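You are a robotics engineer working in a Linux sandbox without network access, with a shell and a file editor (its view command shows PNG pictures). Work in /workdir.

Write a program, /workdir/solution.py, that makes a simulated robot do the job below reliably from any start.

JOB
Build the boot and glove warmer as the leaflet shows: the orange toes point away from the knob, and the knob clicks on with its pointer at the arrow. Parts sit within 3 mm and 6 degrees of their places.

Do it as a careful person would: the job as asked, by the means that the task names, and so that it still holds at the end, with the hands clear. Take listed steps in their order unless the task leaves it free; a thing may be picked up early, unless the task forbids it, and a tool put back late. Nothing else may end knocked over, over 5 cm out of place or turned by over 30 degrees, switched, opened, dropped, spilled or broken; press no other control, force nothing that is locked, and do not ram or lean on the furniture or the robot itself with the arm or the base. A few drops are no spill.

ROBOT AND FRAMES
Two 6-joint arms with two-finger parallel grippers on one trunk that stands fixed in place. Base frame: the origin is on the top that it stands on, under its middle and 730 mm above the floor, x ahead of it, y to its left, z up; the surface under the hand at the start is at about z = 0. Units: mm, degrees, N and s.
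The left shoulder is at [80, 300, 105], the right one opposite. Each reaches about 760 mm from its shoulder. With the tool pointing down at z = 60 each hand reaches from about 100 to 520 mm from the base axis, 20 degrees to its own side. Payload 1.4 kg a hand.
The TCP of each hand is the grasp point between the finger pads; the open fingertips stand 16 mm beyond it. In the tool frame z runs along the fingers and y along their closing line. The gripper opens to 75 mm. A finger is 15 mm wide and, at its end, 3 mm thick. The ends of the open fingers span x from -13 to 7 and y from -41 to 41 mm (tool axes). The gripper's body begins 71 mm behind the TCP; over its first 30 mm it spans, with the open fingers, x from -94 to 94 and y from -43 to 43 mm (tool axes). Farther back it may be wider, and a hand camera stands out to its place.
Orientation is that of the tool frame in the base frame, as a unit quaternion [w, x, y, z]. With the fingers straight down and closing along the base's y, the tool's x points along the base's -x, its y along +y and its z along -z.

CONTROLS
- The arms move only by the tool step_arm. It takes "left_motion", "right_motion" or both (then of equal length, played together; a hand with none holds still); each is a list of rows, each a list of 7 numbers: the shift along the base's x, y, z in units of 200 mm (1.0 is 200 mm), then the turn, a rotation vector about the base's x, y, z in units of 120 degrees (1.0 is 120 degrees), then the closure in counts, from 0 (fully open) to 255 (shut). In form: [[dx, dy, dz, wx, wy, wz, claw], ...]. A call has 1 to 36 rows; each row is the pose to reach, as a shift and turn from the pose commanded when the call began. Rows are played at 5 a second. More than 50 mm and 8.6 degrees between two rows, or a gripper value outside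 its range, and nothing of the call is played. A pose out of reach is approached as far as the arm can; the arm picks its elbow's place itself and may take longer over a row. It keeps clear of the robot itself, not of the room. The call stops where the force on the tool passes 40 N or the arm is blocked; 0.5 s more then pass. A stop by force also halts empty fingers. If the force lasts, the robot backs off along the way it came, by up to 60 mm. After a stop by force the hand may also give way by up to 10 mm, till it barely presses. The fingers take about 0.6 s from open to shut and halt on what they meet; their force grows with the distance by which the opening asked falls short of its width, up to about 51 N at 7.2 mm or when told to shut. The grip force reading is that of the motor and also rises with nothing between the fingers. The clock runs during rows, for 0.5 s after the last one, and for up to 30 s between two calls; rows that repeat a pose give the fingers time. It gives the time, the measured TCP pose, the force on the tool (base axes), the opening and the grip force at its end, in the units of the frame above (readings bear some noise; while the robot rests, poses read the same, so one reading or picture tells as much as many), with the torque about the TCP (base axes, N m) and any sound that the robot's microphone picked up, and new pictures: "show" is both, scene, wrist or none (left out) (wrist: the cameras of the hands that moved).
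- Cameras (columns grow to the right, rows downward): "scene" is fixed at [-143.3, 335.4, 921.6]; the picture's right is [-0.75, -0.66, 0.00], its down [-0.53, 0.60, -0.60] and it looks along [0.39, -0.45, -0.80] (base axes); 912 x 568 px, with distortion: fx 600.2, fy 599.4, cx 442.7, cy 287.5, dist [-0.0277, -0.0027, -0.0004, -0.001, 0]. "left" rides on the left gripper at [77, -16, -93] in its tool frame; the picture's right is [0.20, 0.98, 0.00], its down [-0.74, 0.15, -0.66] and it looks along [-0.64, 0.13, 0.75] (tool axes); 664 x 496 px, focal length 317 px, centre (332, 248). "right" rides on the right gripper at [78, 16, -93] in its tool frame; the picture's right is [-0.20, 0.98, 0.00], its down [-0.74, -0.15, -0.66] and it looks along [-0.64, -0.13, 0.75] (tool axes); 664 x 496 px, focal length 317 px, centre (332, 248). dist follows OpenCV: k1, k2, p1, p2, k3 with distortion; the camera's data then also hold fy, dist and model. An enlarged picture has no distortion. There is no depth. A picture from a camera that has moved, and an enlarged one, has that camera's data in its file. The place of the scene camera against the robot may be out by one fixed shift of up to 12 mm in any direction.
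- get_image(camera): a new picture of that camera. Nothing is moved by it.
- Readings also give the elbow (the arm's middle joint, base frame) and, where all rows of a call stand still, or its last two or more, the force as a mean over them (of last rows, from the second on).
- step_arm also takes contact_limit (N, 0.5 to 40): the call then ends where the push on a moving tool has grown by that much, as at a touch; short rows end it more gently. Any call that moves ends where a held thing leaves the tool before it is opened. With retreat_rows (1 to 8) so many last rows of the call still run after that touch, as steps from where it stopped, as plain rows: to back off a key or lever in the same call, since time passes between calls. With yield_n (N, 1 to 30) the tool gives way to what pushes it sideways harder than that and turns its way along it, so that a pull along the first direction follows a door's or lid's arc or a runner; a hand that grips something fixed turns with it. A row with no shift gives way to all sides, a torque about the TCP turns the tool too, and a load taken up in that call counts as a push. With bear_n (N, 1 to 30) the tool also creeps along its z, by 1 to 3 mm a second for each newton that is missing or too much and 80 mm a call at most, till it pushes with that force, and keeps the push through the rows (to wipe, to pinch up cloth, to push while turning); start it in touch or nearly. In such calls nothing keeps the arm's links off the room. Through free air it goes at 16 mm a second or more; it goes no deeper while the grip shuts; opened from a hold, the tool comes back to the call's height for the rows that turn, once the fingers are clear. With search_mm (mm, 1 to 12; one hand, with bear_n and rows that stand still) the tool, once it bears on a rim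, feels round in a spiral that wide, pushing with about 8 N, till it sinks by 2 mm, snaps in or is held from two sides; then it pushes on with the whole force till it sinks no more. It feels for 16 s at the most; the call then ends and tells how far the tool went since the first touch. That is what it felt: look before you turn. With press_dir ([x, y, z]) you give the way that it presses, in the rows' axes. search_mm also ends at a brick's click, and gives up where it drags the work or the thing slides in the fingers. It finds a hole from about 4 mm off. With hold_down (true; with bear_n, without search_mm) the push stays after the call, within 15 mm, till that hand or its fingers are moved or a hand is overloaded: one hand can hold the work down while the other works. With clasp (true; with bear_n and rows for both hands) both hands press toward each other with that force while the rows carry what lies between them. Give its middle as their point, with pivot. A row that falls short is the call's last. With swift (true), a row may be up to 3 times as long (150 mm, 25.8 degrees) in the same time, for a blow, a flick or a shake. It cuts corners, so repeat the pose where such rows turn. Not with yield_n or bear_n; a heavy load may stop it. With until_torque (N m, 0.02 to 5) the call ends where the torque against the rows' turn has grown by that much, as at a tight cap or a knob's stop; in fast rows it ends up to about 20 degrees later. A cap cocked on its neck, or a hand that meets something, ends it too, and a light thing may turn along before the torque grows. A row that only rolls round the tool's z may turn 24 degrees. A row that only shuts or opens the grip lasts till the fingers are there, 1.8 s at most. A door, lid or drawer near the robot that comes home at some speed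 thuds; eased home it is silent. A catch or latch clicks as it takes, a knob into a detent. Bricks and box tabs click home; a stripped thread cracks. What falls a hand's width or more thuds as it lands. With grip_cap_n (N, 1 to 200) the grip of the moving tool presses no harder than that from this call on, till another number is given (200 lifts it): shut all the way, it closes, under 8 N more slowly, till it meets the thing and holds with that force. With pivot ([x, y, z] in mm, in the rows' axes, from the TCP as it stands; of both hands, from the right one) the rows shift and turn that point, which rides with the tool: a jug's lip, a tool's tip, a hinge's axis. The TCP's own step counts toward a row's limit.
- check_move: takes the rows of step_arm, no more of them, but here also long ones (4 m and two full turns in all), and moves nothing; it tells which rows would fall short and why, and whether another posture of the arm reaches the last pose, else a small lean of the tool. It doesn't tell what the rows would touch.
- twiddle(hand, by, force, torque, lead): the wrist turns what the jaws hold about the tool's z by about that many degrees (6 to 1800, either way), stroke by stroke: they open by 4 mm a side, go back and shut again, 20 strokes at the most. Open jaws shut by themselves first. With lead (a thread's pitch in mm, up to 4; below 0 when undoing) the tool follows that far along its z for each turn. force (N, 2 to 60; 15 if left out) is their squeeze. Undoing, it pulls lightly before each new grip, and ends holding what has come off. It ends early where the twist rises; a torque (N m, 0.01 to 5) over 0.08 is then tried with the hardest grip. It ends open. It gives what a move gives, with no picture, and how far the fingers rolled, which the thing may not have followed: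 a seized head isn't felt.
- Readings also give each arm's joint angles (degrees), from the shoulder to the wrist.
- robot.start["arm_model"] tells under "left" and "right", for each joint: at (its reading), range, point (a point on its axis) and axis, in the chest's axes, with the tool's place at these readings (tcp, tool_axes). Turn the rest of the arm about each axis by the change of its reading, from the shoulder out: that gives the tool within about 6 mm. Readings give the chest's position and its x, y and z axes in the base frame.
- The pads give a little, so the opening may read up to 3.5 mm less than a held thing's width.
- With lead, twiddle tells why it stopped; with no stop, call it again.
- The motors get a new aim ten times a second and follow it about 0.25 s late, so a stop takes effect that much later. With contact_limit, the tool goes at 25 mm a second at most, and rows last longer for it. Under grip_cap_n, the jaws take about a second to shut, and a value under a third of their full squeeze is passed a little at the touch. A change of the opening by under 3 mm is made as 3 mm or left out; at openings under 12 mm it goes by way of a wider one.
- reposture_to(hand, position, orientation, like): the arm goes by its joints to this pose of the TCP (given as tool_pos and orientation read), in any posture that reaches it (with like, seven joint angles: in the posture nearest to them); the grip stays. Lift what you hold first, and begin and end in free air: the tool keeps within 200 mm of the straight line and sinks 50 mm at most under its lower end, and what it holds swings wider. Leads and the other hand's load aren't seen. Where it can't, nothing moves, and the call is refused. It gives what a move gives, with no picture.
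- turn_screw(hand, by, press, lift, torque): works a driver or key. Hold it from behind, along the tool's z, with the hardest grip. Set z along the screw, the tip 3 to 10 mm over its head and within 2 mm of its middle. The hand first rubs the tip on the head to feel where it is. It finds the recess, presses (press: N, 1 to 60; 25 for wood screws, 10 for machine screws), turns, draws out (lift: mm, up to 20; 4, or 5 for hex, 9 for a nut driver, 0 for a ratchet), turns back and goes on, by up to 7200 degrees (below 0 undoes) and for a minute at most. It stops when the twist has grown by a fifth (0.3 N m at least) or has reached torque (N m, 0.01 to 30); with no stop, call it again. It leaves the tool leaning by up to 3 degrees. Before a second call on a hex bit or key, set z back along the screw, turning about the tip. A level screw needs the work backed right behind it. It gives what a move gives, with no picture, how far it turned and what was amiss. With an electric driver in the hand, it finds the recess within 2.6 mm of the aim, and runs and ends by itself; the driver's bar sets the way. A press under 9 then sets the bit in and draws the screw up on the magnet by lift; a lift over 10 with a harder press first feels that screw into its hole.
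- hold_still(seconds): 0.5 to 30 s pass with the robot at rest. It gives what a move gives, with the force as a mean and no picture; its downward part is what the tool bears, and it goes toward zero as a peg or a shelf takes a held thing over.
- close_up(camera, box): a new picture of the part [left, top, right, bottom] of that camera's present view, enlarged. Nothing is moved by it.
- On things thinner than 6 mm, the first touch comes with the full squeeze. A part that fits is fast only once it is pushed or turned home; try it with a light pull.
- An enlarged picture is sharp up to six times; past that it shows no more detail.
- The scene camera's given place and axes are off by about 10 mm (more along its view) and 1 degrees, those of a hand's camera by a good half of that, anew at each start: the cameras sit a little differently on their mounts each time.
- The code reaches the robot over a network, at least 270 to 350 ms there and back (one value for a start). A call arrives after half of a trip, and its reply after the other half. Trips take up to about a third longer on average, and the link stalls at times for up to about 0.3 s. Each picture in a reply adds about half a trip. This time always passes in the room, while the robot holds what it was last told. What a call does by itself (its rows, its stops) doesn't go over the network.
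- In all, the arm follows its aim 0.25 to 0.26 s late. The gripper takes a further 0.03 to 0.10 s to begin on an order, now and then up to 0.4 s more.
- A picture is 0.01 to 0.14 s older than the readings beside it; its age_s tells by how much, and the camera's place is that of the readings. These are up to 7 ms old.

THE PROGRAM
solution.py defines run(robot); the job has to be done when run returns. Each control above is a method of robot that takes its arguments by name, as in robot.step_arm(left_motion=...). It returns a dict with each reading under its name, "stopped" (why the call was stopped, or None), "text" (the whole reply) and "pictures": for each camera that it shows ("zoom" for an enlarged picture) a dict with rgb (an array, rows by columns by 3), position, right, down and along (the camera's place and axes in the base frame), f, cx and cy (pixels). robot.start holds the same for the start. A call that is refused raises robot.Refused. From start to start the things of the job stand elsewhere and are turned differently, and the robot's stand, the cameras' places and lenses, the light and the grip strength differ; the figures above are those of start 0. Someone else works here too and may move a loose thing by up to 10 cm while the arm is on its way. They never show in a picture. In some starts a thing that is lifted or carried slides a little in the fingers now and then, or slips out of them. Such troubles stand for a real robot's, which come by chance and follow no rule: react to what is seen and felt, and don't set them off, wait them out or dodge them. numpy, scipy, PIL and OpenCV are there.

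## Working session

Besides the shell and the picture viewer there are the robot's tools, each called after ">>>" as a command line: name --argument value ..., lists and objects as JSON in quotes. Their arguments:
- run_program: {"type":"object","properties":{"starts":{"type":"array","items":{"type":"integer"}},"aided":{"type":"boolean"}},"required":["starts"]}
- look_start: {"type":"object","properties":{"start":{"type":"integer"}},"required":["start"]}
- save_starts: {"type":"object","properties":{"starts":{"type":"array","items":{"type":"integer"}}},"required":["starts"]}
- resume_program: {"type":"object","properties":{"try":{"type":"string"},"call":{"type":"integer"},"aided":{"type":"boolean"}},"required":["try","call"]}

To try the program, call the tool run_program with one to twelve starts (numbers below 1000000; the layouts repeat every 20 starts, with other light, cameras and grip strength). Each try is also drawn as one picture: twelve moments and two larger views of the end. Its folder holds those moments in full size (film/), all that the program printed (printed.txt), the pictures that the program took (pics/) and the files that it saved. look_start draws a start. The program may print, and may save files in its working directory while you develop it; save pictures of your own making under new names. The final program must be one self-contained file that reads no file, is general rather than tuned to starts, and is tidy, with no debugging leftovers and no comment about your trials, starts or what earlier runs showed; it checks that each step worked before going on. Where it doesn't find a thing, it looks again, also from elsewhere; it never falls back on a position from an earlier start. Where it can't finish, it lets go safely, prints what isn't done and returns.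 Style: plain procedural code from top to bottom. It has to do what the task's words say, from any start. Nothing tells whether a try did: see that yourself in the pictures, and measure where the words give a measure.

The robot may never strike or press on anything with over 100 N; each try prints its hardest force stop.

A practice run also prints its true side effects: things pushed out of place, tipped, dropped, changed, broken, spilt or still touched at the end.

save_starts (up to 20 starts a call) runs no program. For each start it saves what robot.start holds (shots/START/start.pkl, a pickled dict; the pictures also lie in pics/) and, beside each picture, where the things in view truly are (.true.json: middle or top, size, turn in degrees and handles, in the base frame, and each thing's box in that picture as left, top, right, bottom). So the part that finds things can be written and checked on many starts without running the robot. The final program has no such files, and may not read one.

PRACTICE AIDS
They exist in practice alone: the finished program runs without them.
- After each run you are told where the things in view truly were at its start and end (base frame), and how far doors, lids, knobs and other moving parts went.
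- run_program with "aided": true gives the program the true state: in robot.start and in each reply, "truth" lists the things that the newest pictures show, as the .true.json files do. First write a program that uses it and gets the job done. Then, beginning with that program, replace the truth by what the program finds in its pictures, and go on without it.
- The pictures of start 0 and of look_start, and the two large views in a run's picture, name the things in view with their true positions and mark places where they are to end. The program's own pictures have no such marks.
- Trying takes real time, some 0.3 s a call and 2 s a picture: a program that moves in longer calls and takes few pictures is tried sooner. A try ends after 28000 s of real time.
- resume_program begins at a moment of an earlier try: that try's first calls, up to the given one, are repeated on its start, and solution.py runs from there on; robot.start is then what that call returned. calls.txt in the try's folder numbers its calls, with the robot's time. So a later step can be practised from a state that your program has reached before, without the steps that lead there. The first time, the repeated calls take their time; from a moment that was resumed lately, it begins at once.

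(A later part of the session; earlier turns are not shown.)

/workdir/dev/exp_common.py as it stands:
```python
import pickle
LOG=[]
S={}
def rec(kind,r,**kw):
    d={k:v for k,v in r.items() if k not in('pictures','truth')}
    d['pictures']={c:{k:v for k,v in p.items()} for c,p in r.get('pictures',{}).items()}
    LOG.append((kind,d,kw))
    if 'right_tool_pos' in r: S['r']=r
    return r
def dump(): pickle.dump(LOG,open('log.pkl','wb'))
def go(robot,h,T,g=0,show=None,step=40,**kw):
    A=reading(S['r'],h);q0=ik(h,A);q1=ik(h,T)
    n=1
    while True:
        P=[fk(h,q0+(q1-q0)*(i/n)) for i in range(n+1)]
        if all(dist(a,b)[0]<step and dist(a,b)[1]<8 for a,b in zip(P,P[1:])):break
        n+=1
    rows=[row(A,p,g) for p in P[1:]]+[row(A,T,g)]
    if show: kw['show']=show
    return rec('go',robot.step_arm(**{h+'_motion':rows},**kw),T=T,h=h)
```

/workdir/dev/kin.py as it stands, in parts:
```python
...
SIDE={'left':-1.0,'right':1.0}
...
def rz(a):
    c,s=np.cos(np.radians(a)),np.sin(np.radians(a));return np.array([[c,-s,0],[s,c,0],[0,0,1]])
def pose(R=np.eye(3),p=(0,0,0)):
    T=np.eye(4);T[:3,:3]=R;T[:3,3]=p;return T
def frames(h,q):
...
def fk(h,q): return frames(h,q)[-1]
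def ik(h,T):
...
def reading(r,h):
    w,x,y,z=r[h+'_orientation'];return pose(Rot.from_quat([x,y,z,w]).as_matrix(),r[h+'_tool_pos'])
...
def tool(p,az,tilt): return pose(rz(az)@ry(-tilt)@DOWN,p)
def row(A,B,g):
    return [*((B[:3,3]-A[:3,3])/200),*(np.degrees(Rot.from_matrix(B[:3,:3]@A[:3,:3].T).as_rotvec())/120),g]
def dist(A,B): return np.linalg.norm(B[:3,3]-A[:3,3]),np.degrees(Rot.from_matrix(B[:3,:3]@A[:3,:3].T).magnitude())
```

View /workdir/tmp/a.png

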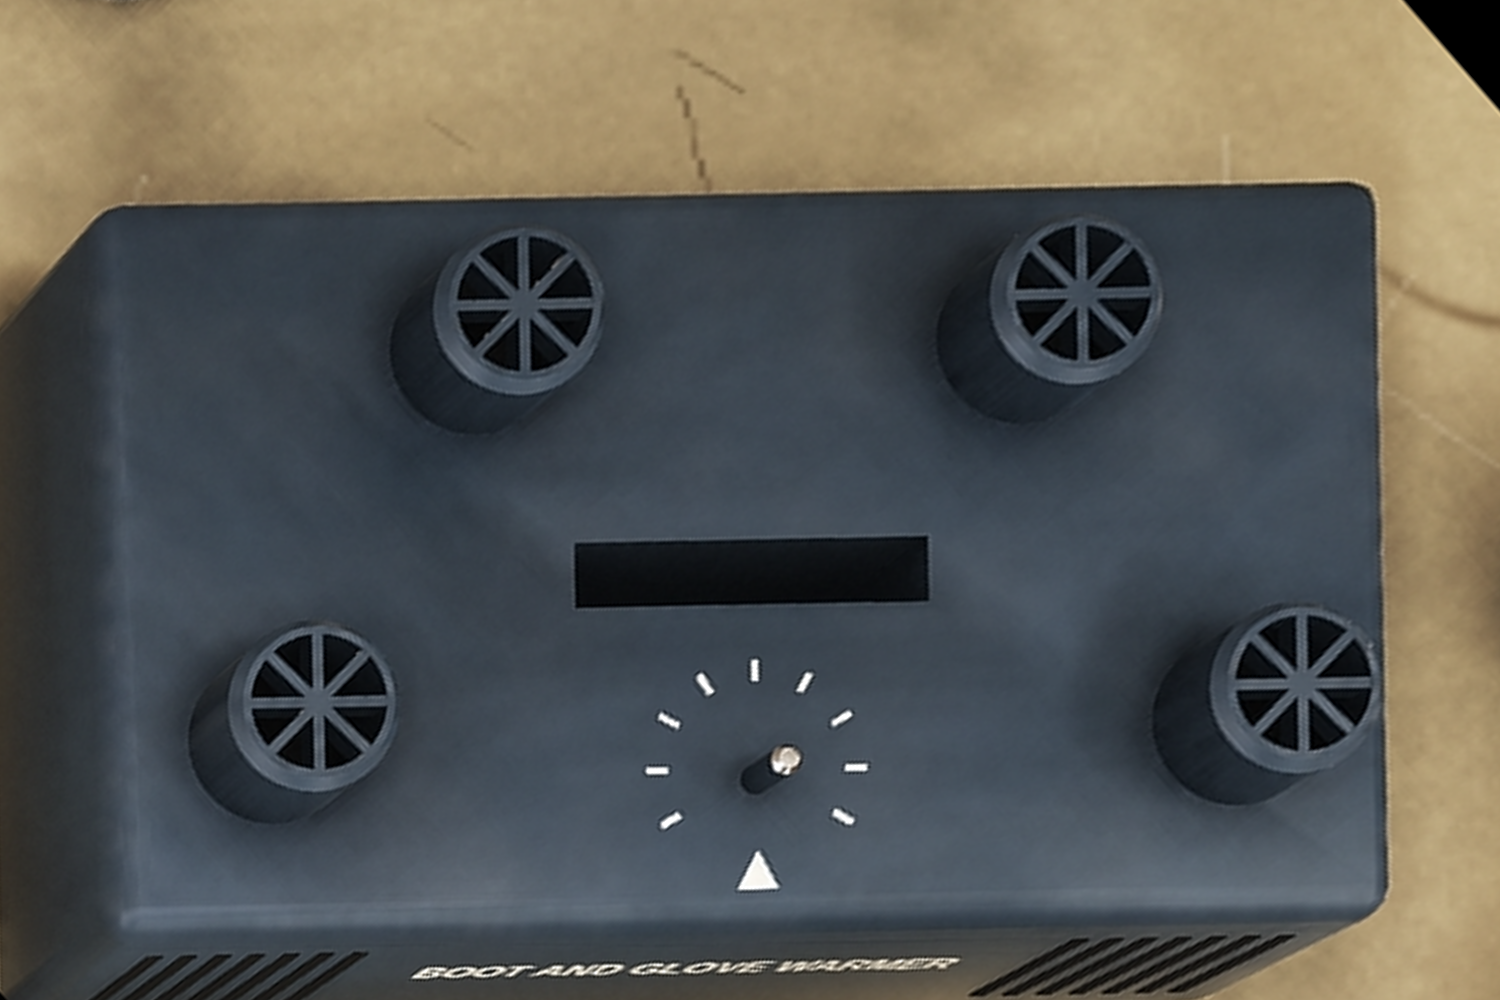

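```bash
cd /workdir; cat > dev/vis0.py <<'E'
import cv2,numpy as np
from kin import *
def campose(p): return pose(np.array([p['right'],p['down'],p['along']]).T if 0 else Rot.from_matrix(np.array([p['right'],p['down'],p['along']]).T).as_matrix(),p['position'])
def inv(T): return pose(T[:3,:3].T,-T[:3,:3].T@T[:3,3])
def app(T,P): return np.asarray(P)@T[:3,:3].T+T[:3,3]
def twist(x): return pose(Rot.from_rotvec(np.radians(x[3:6])).as_matrix(),x[:3])
def view(p):
    g=cv2.GaussianBlur(p['rgb'].astype(np.float32),(0,0),0.7)
    return dict(img=g,grey=g.mean(2),f=p['f'],c=np.array([p['cx'],p['cy']])-.5,rgb=p['rgb'])
def proj(v,P): return P[...,:2]/np.maximum(P[...,2:],5)*v['f']+v['c']
def samp(im,uv): return cv2.remap(im,uv[...,0].astype('f'),uv[...,1].astype('f'),cv2.INTER_LINEAR,borderMode=cv2.BORDER_REPLICATE)
def seg(a,b,n,out,pol,m=.15):
    a=np.array(a,float);b=np.array(b,float);t=np.linspace(m,1-m,n)[:,None] if n>1 else np.array([[.5]])
    P=a+(b-a)*t;d=(b-a)/np.linalg.norm(b-a)
    return np.hstack([P,np.tile(d,(n,1)),np.tile(out,(n,1)),np.full((n,1),pol)])
def poly(pts,z,ns,pol):
    pts=np.array(pts,float);c=pts.mean(0);o=[]
    for a,b,n in zip(pts,np.roll(pts,-1,0),ns):
        if n==0: continue
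        d=b-a;nn=np.array([d[1],-d[0]])/np.hypot(*d);nn*=np.sign(nn@(a-c))
        o.append(seg([*a,z],[*b,z],n,[*nn,0],pol))
    return np.vstack(o)
def wheel(c,z,ri,sw):
    o=[]
    for k in range(8):
        a=np.radians(45*k);e=np.array([np.cos(a),np.sin(a),0]);n=np.array([-e[1],e[0],0]);C=np.array([*c,z])
        for s in(1,-1): o.append(seg(C+e*6.5+n*s*sw,C+e*12+n*s*sw,2,-n*s,1,0))
        for da in(15,30):
            b=a+np.radians(da);e=np.array([np.cos(b),np.sin(b),0]);o.append(np.r_[C+e*ri,-e[1],e[0],0,e,1][None])
    return np.vstack(o)
B0=dict(fx=-36,fy=97,bx=41,by=55,ri=13.5,sw=1,sx=-5,sl=35.5,sb=6.4,kx=-46,t0=18,t1=22,tw=.7,a0=16,a1=24,aw=4,zs=78)
def base_edges(b):
    o=[wheel((x,y*s),b['zs'],b['ri'],b['sw']) for x,y in((b['fx'],b['fy']),(b['bx'],b['by'])) for s in(1,-1)]
    o.append(poly([(b['sx']+i*b['sb'],j*b['sl']) for i,j in((1,1),(1,-1),(-1,-1),(-1,1))],60,(14,4,14,4),1))
    for k in range(-4,5):
        e=np.array([np.cos(k*np.pi/6),np.sin(k*np.pi/6)]);n=np.array([-e[1],e[0]]);K=np.array([b['kx'],0])
        o.append(poly([K+e*r+n*w*b['tw'] for r,w in((b['t0'],1),(b['t1'],1),(b['t1'],-1),(b['t0'],-1))],60,(1,1,1,1),-1))
    o.append(poly([(b['kx']-b['a0'],0),(b['kx']-b['a1'],b['aw']),(b['kx']-b['a1'],-b['aw'])],60,(3,3,3),-1))
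    return np.vstack(o)
def normals(v,T,E):
    P=app(T,E[:,:3]);uv=proj(v,P)
    t=proj(v,P+E[:,3:6]@T[:3,:3].T*.1)-uv;t/=np.linalg.norm(t,axis=1)[:,None]+1e-9
    n=np.c_[-t[:,1],t[:,0]];o=proj(v,P+E[:,6:9]@T[:3,:3].T*.1)-uv
    return P,uv,n*np.sign((n*o).sum(1))[:,None]
def inside(v,uv,m=3):
    h,w=v['grey'].shape;return (uv[:,0]>m)&(uv[:,0]<w-1-m)&(uv[:,1]>m)&(uv[:,1]<h-1-m)
def search(v,uv,n,pol,rng):
    s=np.arange(-rng-1,rng+1.01,.5)
    pr=samp(v['grey'],uv[:,None]+s[None,:,None]*n[:,None])
    g=(pr[:,2:]-pr[:,:-2])*pol[:,None];s=s[1:-1]
    pk=(g[:,1:-1]>=g[:,:-2])&(g[:,1:-1]>g[:,2:])
    k=np.argmax(np.where(pk,g[:,1:-1]*np.exp(-(s[1:-1]/rng)**2),-1),1)+1;i=np.arange(len(k))
    a,b,c=g[i,k-1],g[i,k],g[i,k+1]
    return s[k]+.25*(a-c)/np.minimum(a-2*b+c,-1e-6),np.where(pk[i,k-1],b,0)
def coarse(v,T,E,R):
    P,uv,n=normals(v,T,E);ok=inside(v,uv,-R)
    L=np.log(v['grey']+10);L=cv2.GaussianBlur(L,(0,0),.8)
    G=np.dstack([cv2.Sobel(L,-1,1,0),cv2.Sobel(L,-1,0,1)]);G/=np.linalg.norm(G,axis=2,keepdims=True)+.3
    G=np.pad(G,((2*R+1,2*R+1),(2*R+1,2*R+1),(0,0)));sc=np.zeros((2*R+1,2*R+1))
    for (x,y),m in zip(np.round(uv[ok]).astype(int)+R+1,(n*E[:,9:])[ok]): sc+=G[y:y+2*R+1,x:x+2*R+1]@m
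    y,x=np.unravel_index(sc.argmax(),sc.shape);return np.array([x-R,y-R]),sc.max()/ok.sum()
def fit(v,T,E,rs=(4,3,2,2,1.5,1.5)):
    for r in rs:
        P,uv,n=normals(v,T,E);d,g=search(v,uv,n,E[:,9],r);ok=inside(v,uv)&(g>3)
        Jp=np.c_[n,-(n*P[:,:2]).sum(1)/P[:,2]]*v['f']/P[:,2:];Jp=Jp@T[:3,:3]
        J=np.c_[Jp,np.cross(E[:,:3],Jp)*np.pi/180];x=np.zeros(6)
        for it in range(5):
            w=ok/(1+((d-J@x)/(r*.3))**2)**2;x=np.linalg.solve(J.T@(J*w[:,None])+1e-3*np.eye(6),J.T@(w*d))
        T=T@twist(x)
    good=ok&(abs(d-J@x)<.8)
    return T,good,uv+n*d[:,None],n,np.sqrt(np.mean((d-J@x)[good]**2))
E
cat > tmp/c1.py <<'E'
import sys;sys.path.insert(0,'dev')
from vis0 import *
import pickle
from scipy.optimize import least_squares
np.set_printoptions(precision=2,suppress=True,linewidth=150)
OBS=[];OUT={}
for run,by in(('003_start1',-100),('003_start2',300)):
    L=pickle.load(open(f'runs/{run}/log.pkl','rb'));TB=pose(p=(255,by,0));E=base_edges(B0);OUT[run]=[]
    for k,d,kw in L:
        if k!='go' or not d['pictures']: continue
        h=kw['h'];p=d['pictures'][h];v=view(p);C=campose(p);best=None
        for ro in(-4,-2,0,2,4):
          for dz in(-8,0,8):
            T=pose(rz(ro),(0,0,dz))@inv(C)@TB
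            s,sc=coarse(v,T,E,35)
            if best is None or sc>best[0]: best=sc,s,T
        sc,s,T=best;zc=app(T,[0,0,70])[2];T=pose(p=(*(s*zc/v['f']),0))@T
        T,good,m,n,rms=fit(v,T,E,(5,5,4,4,3,3,2,2,1.5,1.5))
        Ct=TB@inv(T);print(round(sc,2),good.sum(),round(rms,2),Ct[:3,3]-C[:3,3],np.degrees(Rot.from_matrix(Ct[:3,:3]@C[:3,:3].T).as_rotvec()))
        if good.sum()>150: OBS.append((v,T,good,m,n));OUT[run].append([d,kw,len(OBS)-1,TB])
keys=[k for k in B0 if k!='zs']
def res(x):
    b=dict(B0);b.update(zip(keys,x));E=base_edges(b);o=[[(b['fy']-97)*100,(b['fx']+36)*100]]
    for (v,T,good,m,n),y in zip(OBS,x[len(keys)+4:].reshape(-1,6)):
        k=x[len(keys):len(keys)+4];u=proj(v,app(T@twist(y),E[good,:3]))-v['c'];u=u*(1+k[0]+k[3]*(u**2).sum(1,keepdims=True)/v['f']**2)+v['c']+k[1:3]
        o.append(((u-m[good])*n[good]).sum(1))
    return np.concatenate(o)
r=least_squares(res,np.r_[[B0[k] for k in keys],np.zeros(4+6*len(OBS))],loss='soft_l1',f_scale=.3,max_nfev=12)
print(dict(zip(keys,r.x.round(2).tolist())),r.x[len(keys):len(keys)+4]*(100,1,1,100),np.std(r.fun))
Y=r.x[len(keys)+4:].reshape(-1,6)
for run in OUT:
    for o in OUT[run]: o[2]=o[3]@inv(OBS[o[2]][1]@twist(Y[o[2]]));o[0]['pictures'][o[1]['h']].pop('rgb')
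pickle.dump(OUT,open('tmp/cal.pkl','wb'))
E
time python3 tmp/c1.py
```

```text
0.4 238 0.35 [ 10.2  -11.89  -8.99] [-2.49  0.53  3.57]
0.48 195 0.35 [ 8.44  7.7  -0.43] [-1.89 -1.79  2.78]
0.37 190 0.35 [13.38 -5.5  -0.33] [-2.35 -0.49  3.54]
0.45 224 0.39 [  9.93 -11.13  -8.57] [-1.94  0.16  3.8 ]
0.42 188 0.35 [ 9.58 -3.26 -5.59] [-1.08 -0.84  3.19]
0.33 228 0.38 [ 8.53 15.14  0.26] [-1.26 -0.89  3.3 ]
0.43 163 0.34 [ 5.01 -2.17 -3.97] [-2.39 -0.95  2.37]
0.45 228 0.38 [14.73 -6.43 -1.01] [-3.01  1.16  3.2 ]
0.44 208 0.38 [12.95  1.37  0.89] [-1.65 -1.49  2.88]
0.32 210 0.37 [14.98 -3.03 -4.73] [-0.73 -0.25  3.79]
0.41 216 0.36 [13.94 -6.78 -0.01] [-2.57 -0.23  3.29]
0.48 208 0.37 [14.71 -1.43 -3.84] [-1.8  -0.36  3.54]
0.3 220 0.37 [ 8.   14.39 -2.13] [-0.77 -0.9   3.67]
0.44 215 0.35 [ 9.98 -8.09 -4.55] [-2.21 -0.42  2.97]
0.28 218 0.37 [ 9.12 13.88 -1.78] [-0.42 -1.43  3.44]
0.45 221 0.37 [15.17 -2.03 -3.74] [-1.66  0.06  3.61]
0.38 208 0.33 [16.18 -0.96  1.56] [-2.87  0.14  3.63]
0.29 226 0.38 [15.54 -6.27 -4.81] [-3.03 -0.72  3.26]
0.28 222 0.38 [  7.03 -13.5   -7.38] [-2.7   0.84  3.79]
0.38 223 0.4 [11.62 -7.15 -8.61] [-1.18 -0.49  3.42]
0.42 191 0.37 [ 12.58 -10.48  -4.16] [-2.54  0.74  3.46]
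0.49 213 0.38 [13.89 -1.49 -0.16] [-2.1  -0.74  3.34]
0.43 191 0.38 [-5.73  2.96  2.15] [-2.13  0.09  1.77]
0.34 190 0.39 [-6.87  6.22  1.16] [-2.38  0.66  1.53]
0.47 180 0.43 [-1.98 -0.31  1.41] [-2.39  1.37  2.62]
0.32 183 0.39 [-4.4   3.08  1.77] [-1.49  1.61  2.34]
0.48 197 0.4 [-5.03 -0.9   1.28] [-2.01  1.46  2.57]
0.38 195 0.38 [-6.65  2.08  1.07] [-1.95  0.76  2.27]
0.39 190 0.4 [-4.79 -1.25  1.7 ] [-2.19  0.94  2.38]
0.37 184 0.37 [-5.81  7.97  1.5 ] [-1.62  0.81  1.68]
0.41 201 0.41 [-6.07  1.22  0.64] [-2.19  0.52  2.02]
0.47 172 0.39 [-2.43  1.18 -0.73] [-3.03  1.12  1.72]
0.43 190 0.4 [-4.51  2.76  2.77] [-1.59  1.54  2.43]
0.48 190 0.39 [-4.91 -0.51  2.  ] [-1.84  1.46  2.48]
0.44 186 0.43 [-4.96 -0.24 -0.02] [-2.66  0.68  2.06]
0.47 182 0.41 [-5.53  5.37  0.38] [-2.1   0.24  1.83]
0.42 195 0.4 [-6.44  0.73  0.92] [-1.45  1.43  2.24]
0.43 200 0.4 [-5.07  3.14  0.94] [-1.17  1.39  2.05]
0.45 195 0.39 [-5.55  2.66  1.72] [-2.24  0.17  1.85]
0.37 192 0.42 [-3.49  3.47 -0.07] [-0.66  0.7   2.4 ]
0.36 195 0.41 [-5.28  6.71  0.17] [-1.12  0.9   1.9 ]
0.38 184 0.39 [-5.45 -1.14  0.41] [-2.35  0.5   2.46]
0.46 162 0.38 [-3.26  0.72  0.88] [-2.83  0.59  1.94]
0.3 190 0.41 [-3.99  3.39  2.43] [-1.48  1.8   2.44]
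{'fx': -36.0, 'fy': 97.0, 'bx': 41.63, 'by': 55.0, 'ri': 13.28, 'sw': 1.2, 'sx': -4.12, 'sl': 35.35, 'sb': 6.33, 'kx': -44.71, 't0': 18.01, 't1': 22.11, 'tw': 0.86, 'a0': 15.47, 'a1': 24.0, 'aw': 4.22} [-0.06  0.05 -0.03 -0.02] 0.2566424773092378
real	0m29.001s
user	0m30.964s
sys	0m1.099s
```

```bash
cd /workdir; sed -i "s/keys=\[k for k in B0 if k!='zs'\]/keys=list(B0)/; s/^        Ct=TB@inv(T);print.*$//" tmp/c1.py; python3 tmp/c1.py; cat > tmp/c2.py <<'E'
import sys;sys.path.insert(0,'dev')
from vis0 import *
import pickle
from scipy.optimize import least_squares
np.set_printoptions(precision=2,suppress=True,linewidth=170)
OUT=pickle.load(open('tmp/cal.pkl','rb'))
def torq(h,q):
    F=frames(h,q);ms=[(1,(0,0,132),1.4),(2,(122,0,40),1.0),(3,(20,0,-50),.45),(4,(0,0,-30),.4),(5,(0,0,-80),.6)]
    ax=[F[0][:3,2],F[1][:3,1],F[2][:3,1],F[3][:3,1],-SIDE[h]*F[4][:3,0],-SIDE[h]*F[5][:3,2]]
    return np.array([sum(np.cross(app(F[k],c)-F[j][:3,3],[0,0,-9.81*m/1000])@ax[j] for k,c,m in ms if k>=j) for j in range(6)])
for run,D in OUT.items():
    h=D[0][1]['h']
    Q=[ik(h,reading(d,h)) for d,_,_,_ in D];CT=[c for _,_,c,_ in D];CR=[campose(d['pictures'][h]) for d,_,_,_ in D]
    M=[inv(fk(h,q))@c for q,c in zip(Q,CR)];M0=pose(Rot.from_matrix([m[:3,:3] for m in M]).mean().as_matrix(),np.mean([m[:3,3] for m in M],0))
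    print(run,'mount',M0[:3,3],np.std([m[:3,3] for m in M],0),np.std([dist(m,M0)[1] for m in M]))
    Q=[ik(h,c@inv(M0)) for c in CR]
    TQ=[torq(h,q) for q in Q];SG=[np.zeros(6)]+[np.sign(b-a) for a,b in zip(Q,Q[1:])]
    for name,use in(('off',(0,0,0)),('off+sag',(1,0,0)),('off+lash',(0,1,0)),('all',(1,1,0)),('all+base',(1,1,1))):
        def res(x):
            o=[]
            for q,c,t,sg in zip(Q,CT,TQ,SG):
                e=inv(twist(x[24:30]*use[2])@fk(h,q+x[:6]+use[0]*x[12:18]*t+use[1]*x[18:24]*sg)@M0@twist(x[6:12]))@c
                o+=[*e[:3,3],*np.degrees(Rot.from_matrix(e[:3,:3]).as_rotvec())*3]
            return np.r_[o,x*.03]
        r=least_squares(res,np.zeros(30));e=r.fun[:-30].reshape(-1,6)/(1,1,1,3,3,3)
        print(name,'rms',e.std(0),'\n  off',r.x[:6],'cam',r.x[6:12],'\n  sag',r.x[12:18],'lash',r.x[18:24],r.x[24:] if use[2] else '')
    print(np.mean(TQ,0),np.std(TQ,0))
E
python3 tmp/c2.py
```

```text
{'fx': -36.0, 'fy': 97.0, 'bx': 41.43, 'by': 54.93, 'ri': 13.27, 'sw': 1.2, 'sx': -4.37, 'sl': 35.31, 'sb': 6.31, 'kx': -44.79, 't0': 17.97, 't1': 22.12, 'tw': 0.89, 'a0': 15.38, 'a1': 23.96, 'aw': 4.23, 'zs': 77.79} [0.48 0.11 1.16 0.18] 0.2553935470846034
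003_start1 mount [ 76.89  16.55 -92.67] [0.16 0.18 0.13] 0.025948839056295775
off rms [0.79 0.74 0.93 0.27 0.19 0.14] 
  off [-0.22  0.04  0.12  0.83 -0.62 -4.56] cam [-1.7   2.09 11.12 -0.13 -0.78 -0.18] 
  sag [0. 0. 0. 0. 0. 0.] lash [0. 0. 0. 0. 0. 0.] 
off+sag rms [0.76 0.7  0.61 0.21 0.17 0.13] 
  off [-0.17 -0.11  1.22  0.41 -0.59 -4.53] cam [-1.69  2.5  10.89 -0.12 -0.78 -0.15] 
  sag [-0.    0.17 -0.2   0.45  0.    0.  ] lash [0. 0. 0. 0. 0. 0.] 
off+lash rms [0.75 0.76 0.85 0.25 0.17 0.14] 
  off [-0.21  0.06  0.12  0.85 -0.62 -4.56] cam [-1.71  2.1  11.09 -0.17 -0.77 -0.16] 
  sag [ 0.  0.  0. -0.  0. -0.] lash [-0.05  0.13  0.01 -0.01 -0.04  0.01] 
all rms [0.75 0.66 0.65 0.21 0.16 0.13] 
  off [-0.18 -0.11  1.38  0.44 -0.59 -4.52] cam [-1.68  2.51 10.93 -0.16 -0.75 -0.15] 
  sag [ 0.    0.18 -0.23  0.44  0.07 -0.  ] lash [-0.05 -0.01  0.03 -0.04 -0.03  0.01] 
all+base rms [0.72 0.57 0.63 0.17 0.16 0.1 ] 
  off [-0.77 -0.02 -0.07  0.84 -0.77 -4.24] cam [-1.54  2.85 10.3  -0.13 -0.74 -0.19] 
  sag [-0.    0.17  0.06  0.43  0.95  0.  ] lash [-0.07 -0.02  0.   -0.   -0.02  0.03] [ 0.36 -0.26 -1.46  0.11 -0.54  0.75]
[ 0.    0.61  4.96  0.73  0.07 -0.  ] [0.   1.33 0.22 0.17 0.12 0.  ]
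003_start2 mount [ 77.45 -15.6  -94.32] [0.19 0.19 0.16] 0.032277926465096245
off rms [0.82 0.88 0.73 0.26 0.24 0.19] 
  off [-0.31  0.04 -0.49  1.6  -0.59 -0.42] cam [ 1.82 -2.62 -1.68 -0.7   1.71 -2.45] 
  sag [0. 0. 0. 0. 0. 0.] lash [0. 0. 0. 0. 0. 0.] 
off+sag rms [0.74 0.76 0.53 0.15 0.21 0.13] 
  off [-0.42  0.11 -0.57  1.29 -0.62 -0.42] cam [ 1.73 -2.39 -1.18 -0.8   1.62 -2.37] 
  sag [0.   0.38 0.02 0.59 0.84 0.  ] lash [0. 0. 0. 0. 0. 0.] 
off+lash rms [0.73 0.81 0.65 0.26 0.24 0.15] 
  off [-0.37  0.09 -0.48  1.55 -0.62 -0.43] cam [ 1.83 -2.58 -1.86 -0.68  1.7  -2.41] 
  sag [ 0. -0.  0.  0. -0. -0.] lash [-0.16  0.15 -0.01 -0.06 -0.09 -0.08] 
all rms [0.74 0.75 0.51 0.16 0.2  0.12] 
  off [-0.44  0.15 -0.32  1.38 -0.64 -0.43] cam [ 1.74 -2.55 -1.18 -0.86  1.62 -2.37] 
  sag [-0.    0.38 -0.04  0.51  1.18  0.  ] lash [-0.12 -0.01  0.02 -0.02 -0.01 -0.02] 
all+base rms [0.65 0.48 0.36 0.14 0.17 0.12] 
  off [-0.52  0.42 -0.23  1.34 -0.8   0.65] cam [ 0.93 -3.54  0.52 -0.54  1.2  -1.96] 
  sag [ 0.    0.42 -0.03  0.92  2.52  0.  ] lash [-0.15 -0.01  0.03 -0.   -0.03  0.03] [ 1.34  5.45 -1.59  0.38 -0.99 -0.42]
[ 0.   -0.28  4.95  0.7   0.02  0.  ] [0.   0.71 0.14 0.13 0.16 0.  ]
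```

```bash
cd /workdir
cat > dev/e2.py <<'E'
def run(robot):
    rec('start',robot.start)
    p=robot.start['pictures']['scene']
    if abs(p['position'][0]+201.6)<1:
      for t in robot.start['truth']:
        if t['name'] in('glove nozzle','boot nozzle','timer knob','air filter','long tube','short tube'):
            v=np.array([p['right'],p['down'],p['along']])@(t['centre']-p['position']);u=v[:2]/v[2];u=u*(1+p['dist'][0]*(u@u))*p['f']+(p['cx'],p['cy'])
            try: rec('part',robot.close_up(camera='scene',box=[int(x) for x in (u[0]-76,u[1]-47,u[0]+76,u[1]+48)]),t=t)
            except Exception as e: print(e)
    for h in SIDE:
        s=SIDE[h];A=reading(S['r'],h)
        az=np.degrees(np.arctan2(A[1,3]+300*s,A[0,3]-60))
        go(robot,h,tool(A[:3,3]+(0,0,60),az,12))
        T=tool((250,-300*s,150),0,0)
        for g in(0,85,170,255):
            go(robot,h,T,g)
            r=rec('fing',robot.step_arm(**{h+'_motion':[[0,0,0,0,0,0,g]]*3},show='wrist'),h=h)
            print(h,g,r[h+'_grip_width'],r[h+'_gripper_force'],r[h+'_tool_pos'])
    if abs(p['position'][0]+201.6)<1:
      h='right';tot=np.zeros(3);p0=reading(S['r'],h)[:3,3]
      for d in [(1,0,0)]*4+[(-1,0,0)]*6+[(0,1,0)]*4+[(0,-1,0)]*6+[(0,0,-2)]*4+[(0,0,2)]*4:
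        tot+=d;r=rec('fine',robot.step_arm(right_motion=[[*(np.array(d)/200),0,0,0,0]]*2))
        print(tot,(reading(r,h)[:3,3]-p0).round(1),r['right_ft_force'])
      for T in (tool((100,-300,60),0,0),tool((20,-60,60),90,0),tool((200,-300,100),0,60),tool((700,-300,100),0,0)):
        print(robot.check_move(right_motion=[row(reading(r,h),T,0)]))
    dump()
E
cat dev/kin.py dev/exp_common.py dev/e2.py > solution.py
```

```text
(no output)
```

>>> run_program --starts '[1,4]' --aided true

```text
start 1: the program ran to its end; ended at 67 s after 62 calls; force stops 0; side effects: none; picture: runs/004_start1/film.png
truly, at the start (base frame, mm): short tube middle [390.0, 13.0, 44.0], turned 14.0 degrees; short tube middle [419.0, -163.0, 44.0], turned -103.0 degrees; short tube middle [459.0, -415.0, 44.0], turned 51.0 degrees; short tube middle [361.0, -311.0, 44.0], turned 15.0 degrees; long tube middle [282.0, 190.0, 59.0], turned -126.0 degrees; boot nozzle middle [451.0, 161.0, 28.0], turned -128.0 degrees; glove nozzle middle [130.0, 47.0, 32.0], turned 7.0 degrees; long tube middle [195.0, -308.0, 59.0], turned 138.0 degrees; boot nozzle middle [328.0, -470.0, 28.0], turned -29.0 degrees; glove nozzle middle [81.0, -77.0, 32.0], turned -53.0 degrees; air filter middle [254.0, 78.0, 36.0], turned 3.0 degrees; timer knob middle [266.0, -325.0, 9.0], turned 132.0 degrees; work glove box middle [400.0, 495.0, 40.0], turned -92.0 degrees; warmer base middle [255.0, -100.0, 39.0], turned -90.0 degrees; filter rest middle [254.0, 78.0, 9.0], turned 3.0 degrees; leaflet middle [617.0, -109.0, 133.0], turned -89.0 degrees
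truly, at the end (base frame, mm): short tube middle [390.0, 13.0, 44.0], turned 14.0 degrees; short tube middle [419.0, -163.0, 44.0], turned -103.0 degrees; short tube middle [459.0, -415.0, 44.0], turned 51.0 degrees; short tube middle [361.0, -311.0, 44.0], turned 15.0 degrees; long tube middle [282.0, 190.0, 59.0], turned -126.0 degrees; boot nozzle middle [451.0, 161.0, 28.0], turned -128.0 degrees; glove nozzle middle [130.0, 47.0, 32.0], turned 7.0 degrees; long tube middle [195.0, -308.0, 59.0], turned 138.0 degrees; boot nozzle middle [328.0, -470.0, 28.0], turned -29.0 degrees; glove nozzle middle [81.0, -77.0, 32.0], turned -53.0 degrees; air filter middle [254.0, 78.0, 36.0], turned 3.0 degrees; timer knob middle [266.0, -325.0, 9.0], turned 132.0 degrees; warmer base middle [255.0, -100.0, 39.0], turned -90.0 degrees; filter rest middle [254.0, 78.0, 9.0], turned 3.0 degrees; work glove box middle [400.0, 495.0, 40.0], turned -92.0 degrees; leaflet middle [617.0, -109.0, 133.0], turned -89.0 degrees
 at the shoulder); short by 260.0 mm and 0.0 degrees; no clear posture reaches the last pose from here)', 'right hand would fall short': 'row 1 (row 1: joint 4 at its end (1 is at the shoulder); short by 260.0 mm and 0.0 degrees; no clear posture reaches the last pose from here)', 'truth': [{'name': 'short tube', 'centre': [390.0, 13.0, 44.0], 'size': [42.0, 42.0, 88.0], 'yaw': 14.0, 'tilt': 0, 'foot_top_z': [0.0, 88.0]}, {'name': 'short tube', 'centre': [419.0, -163.0, 44.0], 'size': [42.0, 42.0, 88.0], 'yaw': -103.0, 'tilt': 0, 'foot_top_z': [0.0, 88.0]}, {'name': 'short tube', 'centre': [459.0, -415.0, 44.0], 'size': [42.0, 42.0, 88.0], 'yaw': 51.0, 'tilt': 0, 'foot_top_z': [0.0, 88.0]}, {'name': 'short tube', 'centre': [361.0, -311.0, 44.0], 'size': [42.0,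 42.0, 88.0], 'yaw': 15.0, 'tilt': 0, 'foot_top_z': [0.0, 88.0]}, {'name': 'long tube', 'centre': [282.0, 190.0, 59.0], 'size': [42.0, 42.0, 118.0], 'yaw': -126.0, 'tilt': 0, 'foot_top_z': [0.0, 118.0]}, {'name': 'boot nozzle', 'centre': [451.0, 161.0, 28.0], 'size': [42.0, 73.0, 56.0], 'yaw': -128.0, 'tilt': 0, 'foot_top_z': [0.0, 56.0]}, {'name': 'glove nozzle', 'centre': [130.0, 47.0, 32.0], 'size': [42.0, 42.0, 64.0], 'yaw': 7.0, 'tilt': 0, 'foot_top_z': [0.0, 64.0]}, {'name': 'long tube', 'centre': [195.0, -308.0, 59.0], 'size': [42.0, 42.0, 118.0], 'yaw': 138.0, 'tilt': 0, 'foot_top_z': [0.0, 118.0]}, {'name': 'boot nozzle', 'centre': [328.0, -470.0, 28.0], 'size': [42.0, 73.0, 56.0], 'yaw': -29.0, 'tilt': 0, 'foot_top_z': [0.0, 56.0]}, {'name': 'glove nozzle', 'centre': [81.0, -77.0, 32.0], 'size': [42.0, 42.0, 64.0], 'yaw': -53.0, 'tilt': 0, 'foot_top_z': [0.0, 64.0]}, {'name': 'air filter', 'centre': [254.0, 78.0, 36.0], 'size': [70.0, 12.0, 62.0], 'yaw': 3.0, 'tilt': 0, 'foot_top_z': [5.0, 67.0]}, {'name': 'timer knob', 'centre': [266.0, -325.0, 9.0], 'size': [30.0, 30.0, 18.0], 'yaw': 132.0, 'tilt': 0, 'foot_top_z': [0.0, 18.0]}, {'name': 'warmer base', 'centre': [255.0, -100.0, 39.0], 'size': [260.0, 150.0, 78.0], 'yaw': -90.0, 'tilt': 0, 'foot_top_z': [0.0, 78.0]}, {'name': 'filter rest', 'centre': [254.0, 78.0, 9.0], 'size': [88.0, 44.0, 18.0], 'yaw': 3.0, 'tilt': 0, 'foot_top_z': [0.0, 18.0]}, {'name': 'work glove box', 'centre': [400.0, 495.0, 40.0], 'size': [190.0, 300.0, 80.0], 'yaw': -92.0, 'tilt': 0, 'foot_top_z': [0.0, 80.0]}, {'name': 'leaflet', 'centre': [617.0, -109.0, 133.0], 'size': [420.0, 193.0, 265.0], 'yaw': -89.0, 'tilt': 0, 'foot_top_z': [0.0, 265.0]}], 'pictures': {}}

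start 4: the program ran to its end; ended at 27 s after 18 calls; force stops 0; side effects: none; picture: runs/004_start4/film.png
truly, at the start (base frame, mm): short tube middle [354.0, 310.0, 44.0], turned -138.0 degrees; short tube middle [91.0, 48.0, 44.0], turned 92.0 degrees; short tube middle [296.0, -140.0, 44.0], turned 43.0 degrees; short tube middle [80.0, -147.0, 44.0], turned -71.0 degrees; long tube middle [418.0, 174.0, 59.0], turned -75.0 degrees; boot nozzle middle [152.0, 416.0, 28.0], turned 159.0 degrees; glove nozzle middle [31.0, 153.0, 32.0], turned -118.0 degrees; long tube middle [156.0, -326.0, 59.0], turned 166.0 degrees; boot nozzle middle [421.0, -141.0, 28.0], turned 57.0 degrees; glove nozzle middle [195.0, -227.0, 32.0], turned -124.0 degrees; air filter middle [205.0, 241.0, 36.0], turned 27.0 degrees; timer knob middle [458.0, 62.0, 9.0], turned 145.0 degrees; filter rest middle [205.0, 241.0, 9.0], turned 27.0 degrees; snow boot box middle [400.0, -545.0, 60.0], turned -88.0 degrees; leaflet middle [628.0, 127.0, 133.0], turned -90.0 degrees; warmer base middle [255.0, 50.0, 39.0], turned -90.0 degrees
truly, at the end (base frame, mm): short tube middle [354.0, 310.0, 44.0], turned -138.0 degrees; short tube middle [91.0, 48.0, 44.0], turned 92.0 degrees; short tube middle [296.0, -140.0, 44.0], turned 43.0 degrees; short tube middle [80.0, -147.0, 44.0], turned -71.0 degrees; long tube middle [418.0, 174.0, 59.0], turned -75.0 degrees; boot nozzle middle [152.0, 416.0, 28.0], turned 159.0 degrees; glove nozzle middle [31.0, 153.0, 32.0], turned -118.0 degrees; long tube middle [156.0, -326.0, 59.0], turned 166.0 degrees; boot nozzle middle [421.0, -141.0, 28.0], turned 57.0 degrees; glove nozzle middle [195.0, -227.0, 32.0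], turned -124.0 degrees; air filter middle [205.0, 241.0, 36.0], turned 27.0 degrees; timer knob middle [458.0, 62.0, 9.0], turned 145.0 degrees; filter rest middle [205.0, 241.0, 9.0], turned 27.0 degrees; warmer base middle [255.0, 50.0, 39.0], turned -90.0 degrees; snow boot box middle [400.0, -545.0, 60.0], turned -88.0 degrees; work glove box middle [400.0, 645.0, 40.0], turned -92.0 degrees
left 0 75.0 0.1 [248.1, 300.0, 151.0]
left 85 50.1 0.0 [249.0, 300.2, 149.8]
left 170 25.0 0.1 [250.0, 300.0, 150.2]
left 255 0.0 45.6 [250.0, 300.0, 150.2]
right 0 75.0 0.1 [250.0, -300.1, 154.6]
right 85 50.1 0.0 [250.4, -300.3, 150.2]
right 170 25.0 0.0 [250.3, -299.9, 149.6]
right 255 0.0 45.1 [249.9, -299.6, 149.0]
```

```bash
cd /workdir; cut -c1-260 runs/004_start1/printed.txt | tail -32; python3 - <<'E'
import cv2,numpy as np,pickle
L=pickle.load(open('runs/004_start1/log.pkl','rb'))
z=[(kw['t']['name'],d['pictures']['zoom']) for k,d,kw in L if k=='part']
print([n for n,_ in z])
ims=[z[i][1]['rgb'][86:486,256:656,::-1] for i in (0,4,5,6,8,9,10,11)]
cv2.imwrite('tmp/a.png',np.vstack([np.hstack(ims[:4]),np.hstack(ims[4:])]))
ims=[d['pictures'][kw['h']]['rgb'][...,::-1] for k,d,kw in L if k=='fing']
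ims=[(255*(i/255.)**.55).astype('u1') for i in ims]
cv2.imwrite('tmp/b.png',np.vstack([np.hstack([ims[0],ims[2]]),np.hstack([ims[4],ims[6]])]))
E
```

```text
[1. 0. 0.] [1.1 0.  1. ] [-0.3, -0.1, -0.8]
[2. 0. 0.] [ 1.5 -0.1  0.5] [-1.3, 0.5, 0.4]
[3. 0. 0.] [2.4 0.4 0.6] [-0.7, -0.2, -0.9]
[4. 0. 0.] [3.  0.6 0.2] [-0.5, -0.4, -0.1]
[3. 0. 0.] [3.  0.3 0.2] [1.0, -0.4, -0.2]
[2. 0. 0.] [3.  0.2 0.2] [1.1, -0.4, 0.0]
[1. 0. 0.] [2.4 0.3 1.1] [0.8, 0.4, 1.0]
[0. 0. 0.] [1.9 0.2 0.9] [1.0, 0.5, 0.0]
[-1.  0.  0.] [1.  0.2 0.8] [1.4, 0.1, 0.0]
[-2.  0.  0.] [0.1 0.2 0.5] [1.8, 0.1, 0.7]
[-2.  1.  0.] [-0.3  0.5  0.6] [0.9, -0.9, 0.3]
[-2.  2.  0.] [-0.6  2.5  0.6] [1.6, -0.9, 1.0]
[-2.  3.  0.] [-0.4  3.2  0.4] [0.3, -0.6, -0.4]
[-2.  4.  0.] [-0.9  4.4  0.6] [0.8, 0.0, 0.9]
[-2.  3.  0.] [-0.8  4.1  0.6] [0.5, 0.0, 0.3]
[-2.  2.  0.] [-0.8  2.8  0.6] [0.3, 0.4, -0.1]
[-2.  1.  0.] [-0.7  2.2  0.5] [0.3, 0.5, -0.1]
[-2.  0.  0.] [-0.8  0.8  0.7] [-0.2, -0.7, -0.1]
[-2. -1.  0.] [-0.9  0.   0.6] [0.9, 0.1, 0.6]
[-2. -2.  0.] [-0.9  0.   0.6] [-0.2, 0.7, 0.7]
[-2. -2. -2.] [-1.8 -0.1 -1.4] [1.3, 0.5, 0.6]
[-2. -2. -4.] [-1.8 -1.2 -3.5] [-1.9, 2.1, -0.4]
[-2. -2. -6.] [-1.2 -1.  -5.2] [0.6, 0.7, 0.1]
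[-2. -2. -8.] [-1.2 -1.  -7.2] [0.9, -0.2, -0.2]
[-2. -2. -6.] [-1.4 -1.5 -6.2] [-0.2, 0.5, 0.0]
[-2. -2. -4.] [-1.3 -1.2 -4.3] [-0.4, -0.3, -0.9]
[-2. -2. -2.] [-0.7 -1.3 -2.1] [-0.8, 0.4, -0.1]
[-2. -2.  0.] [-0.4 -1.6 -0.1] [0.0, 1.0, -0.4]
{'stopped': None, 'text': "right hand would fall short: row 1 (row 1: the arm would meet the robot's body; short by 77.0 mm and 0.0 degrees; no clear posture reaches the last pose from here)", 'right hand would fall short': "row 1 (row 1: the arm would meet th
{'stopped': None, 'text': "right hand would fall short: row 1 (row 1: the arm would meet the robot's body; short by 50.0 mm and 13.0 degrees; no clear posture reaches the last pose from here)", 'right hand would fall short': "row 1 (row 1: the arm would meet t
{'stopped': None, 'text': "right hand would fall short: row 1 (row 1: the arm would meet the robot's body; short by 35.0 mm and 30.0 degrees; no clear posture reaches the last pose from here)", 'right hand would fall short': "row 1 (row 1: the arm would meet t
{'stopped': None, 'text': 'right hand would fall short: row 1 (row 1: joint 4 at its end (1 is at the shoulder); short by 260.0 mm and 0.0 degrees; no clear posture reaches the last pose from here)', 'right hand would fall short': 'row 1 (row 1: joint 4 at its
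['short tube', 'short tube', 'short tube', 'short tube', 'long tube', 'boot nozzle', 'glove nozzle', 'long tube', 'boot nozzle', 'glove nozzle', 'air filter', 'timer knob']
```

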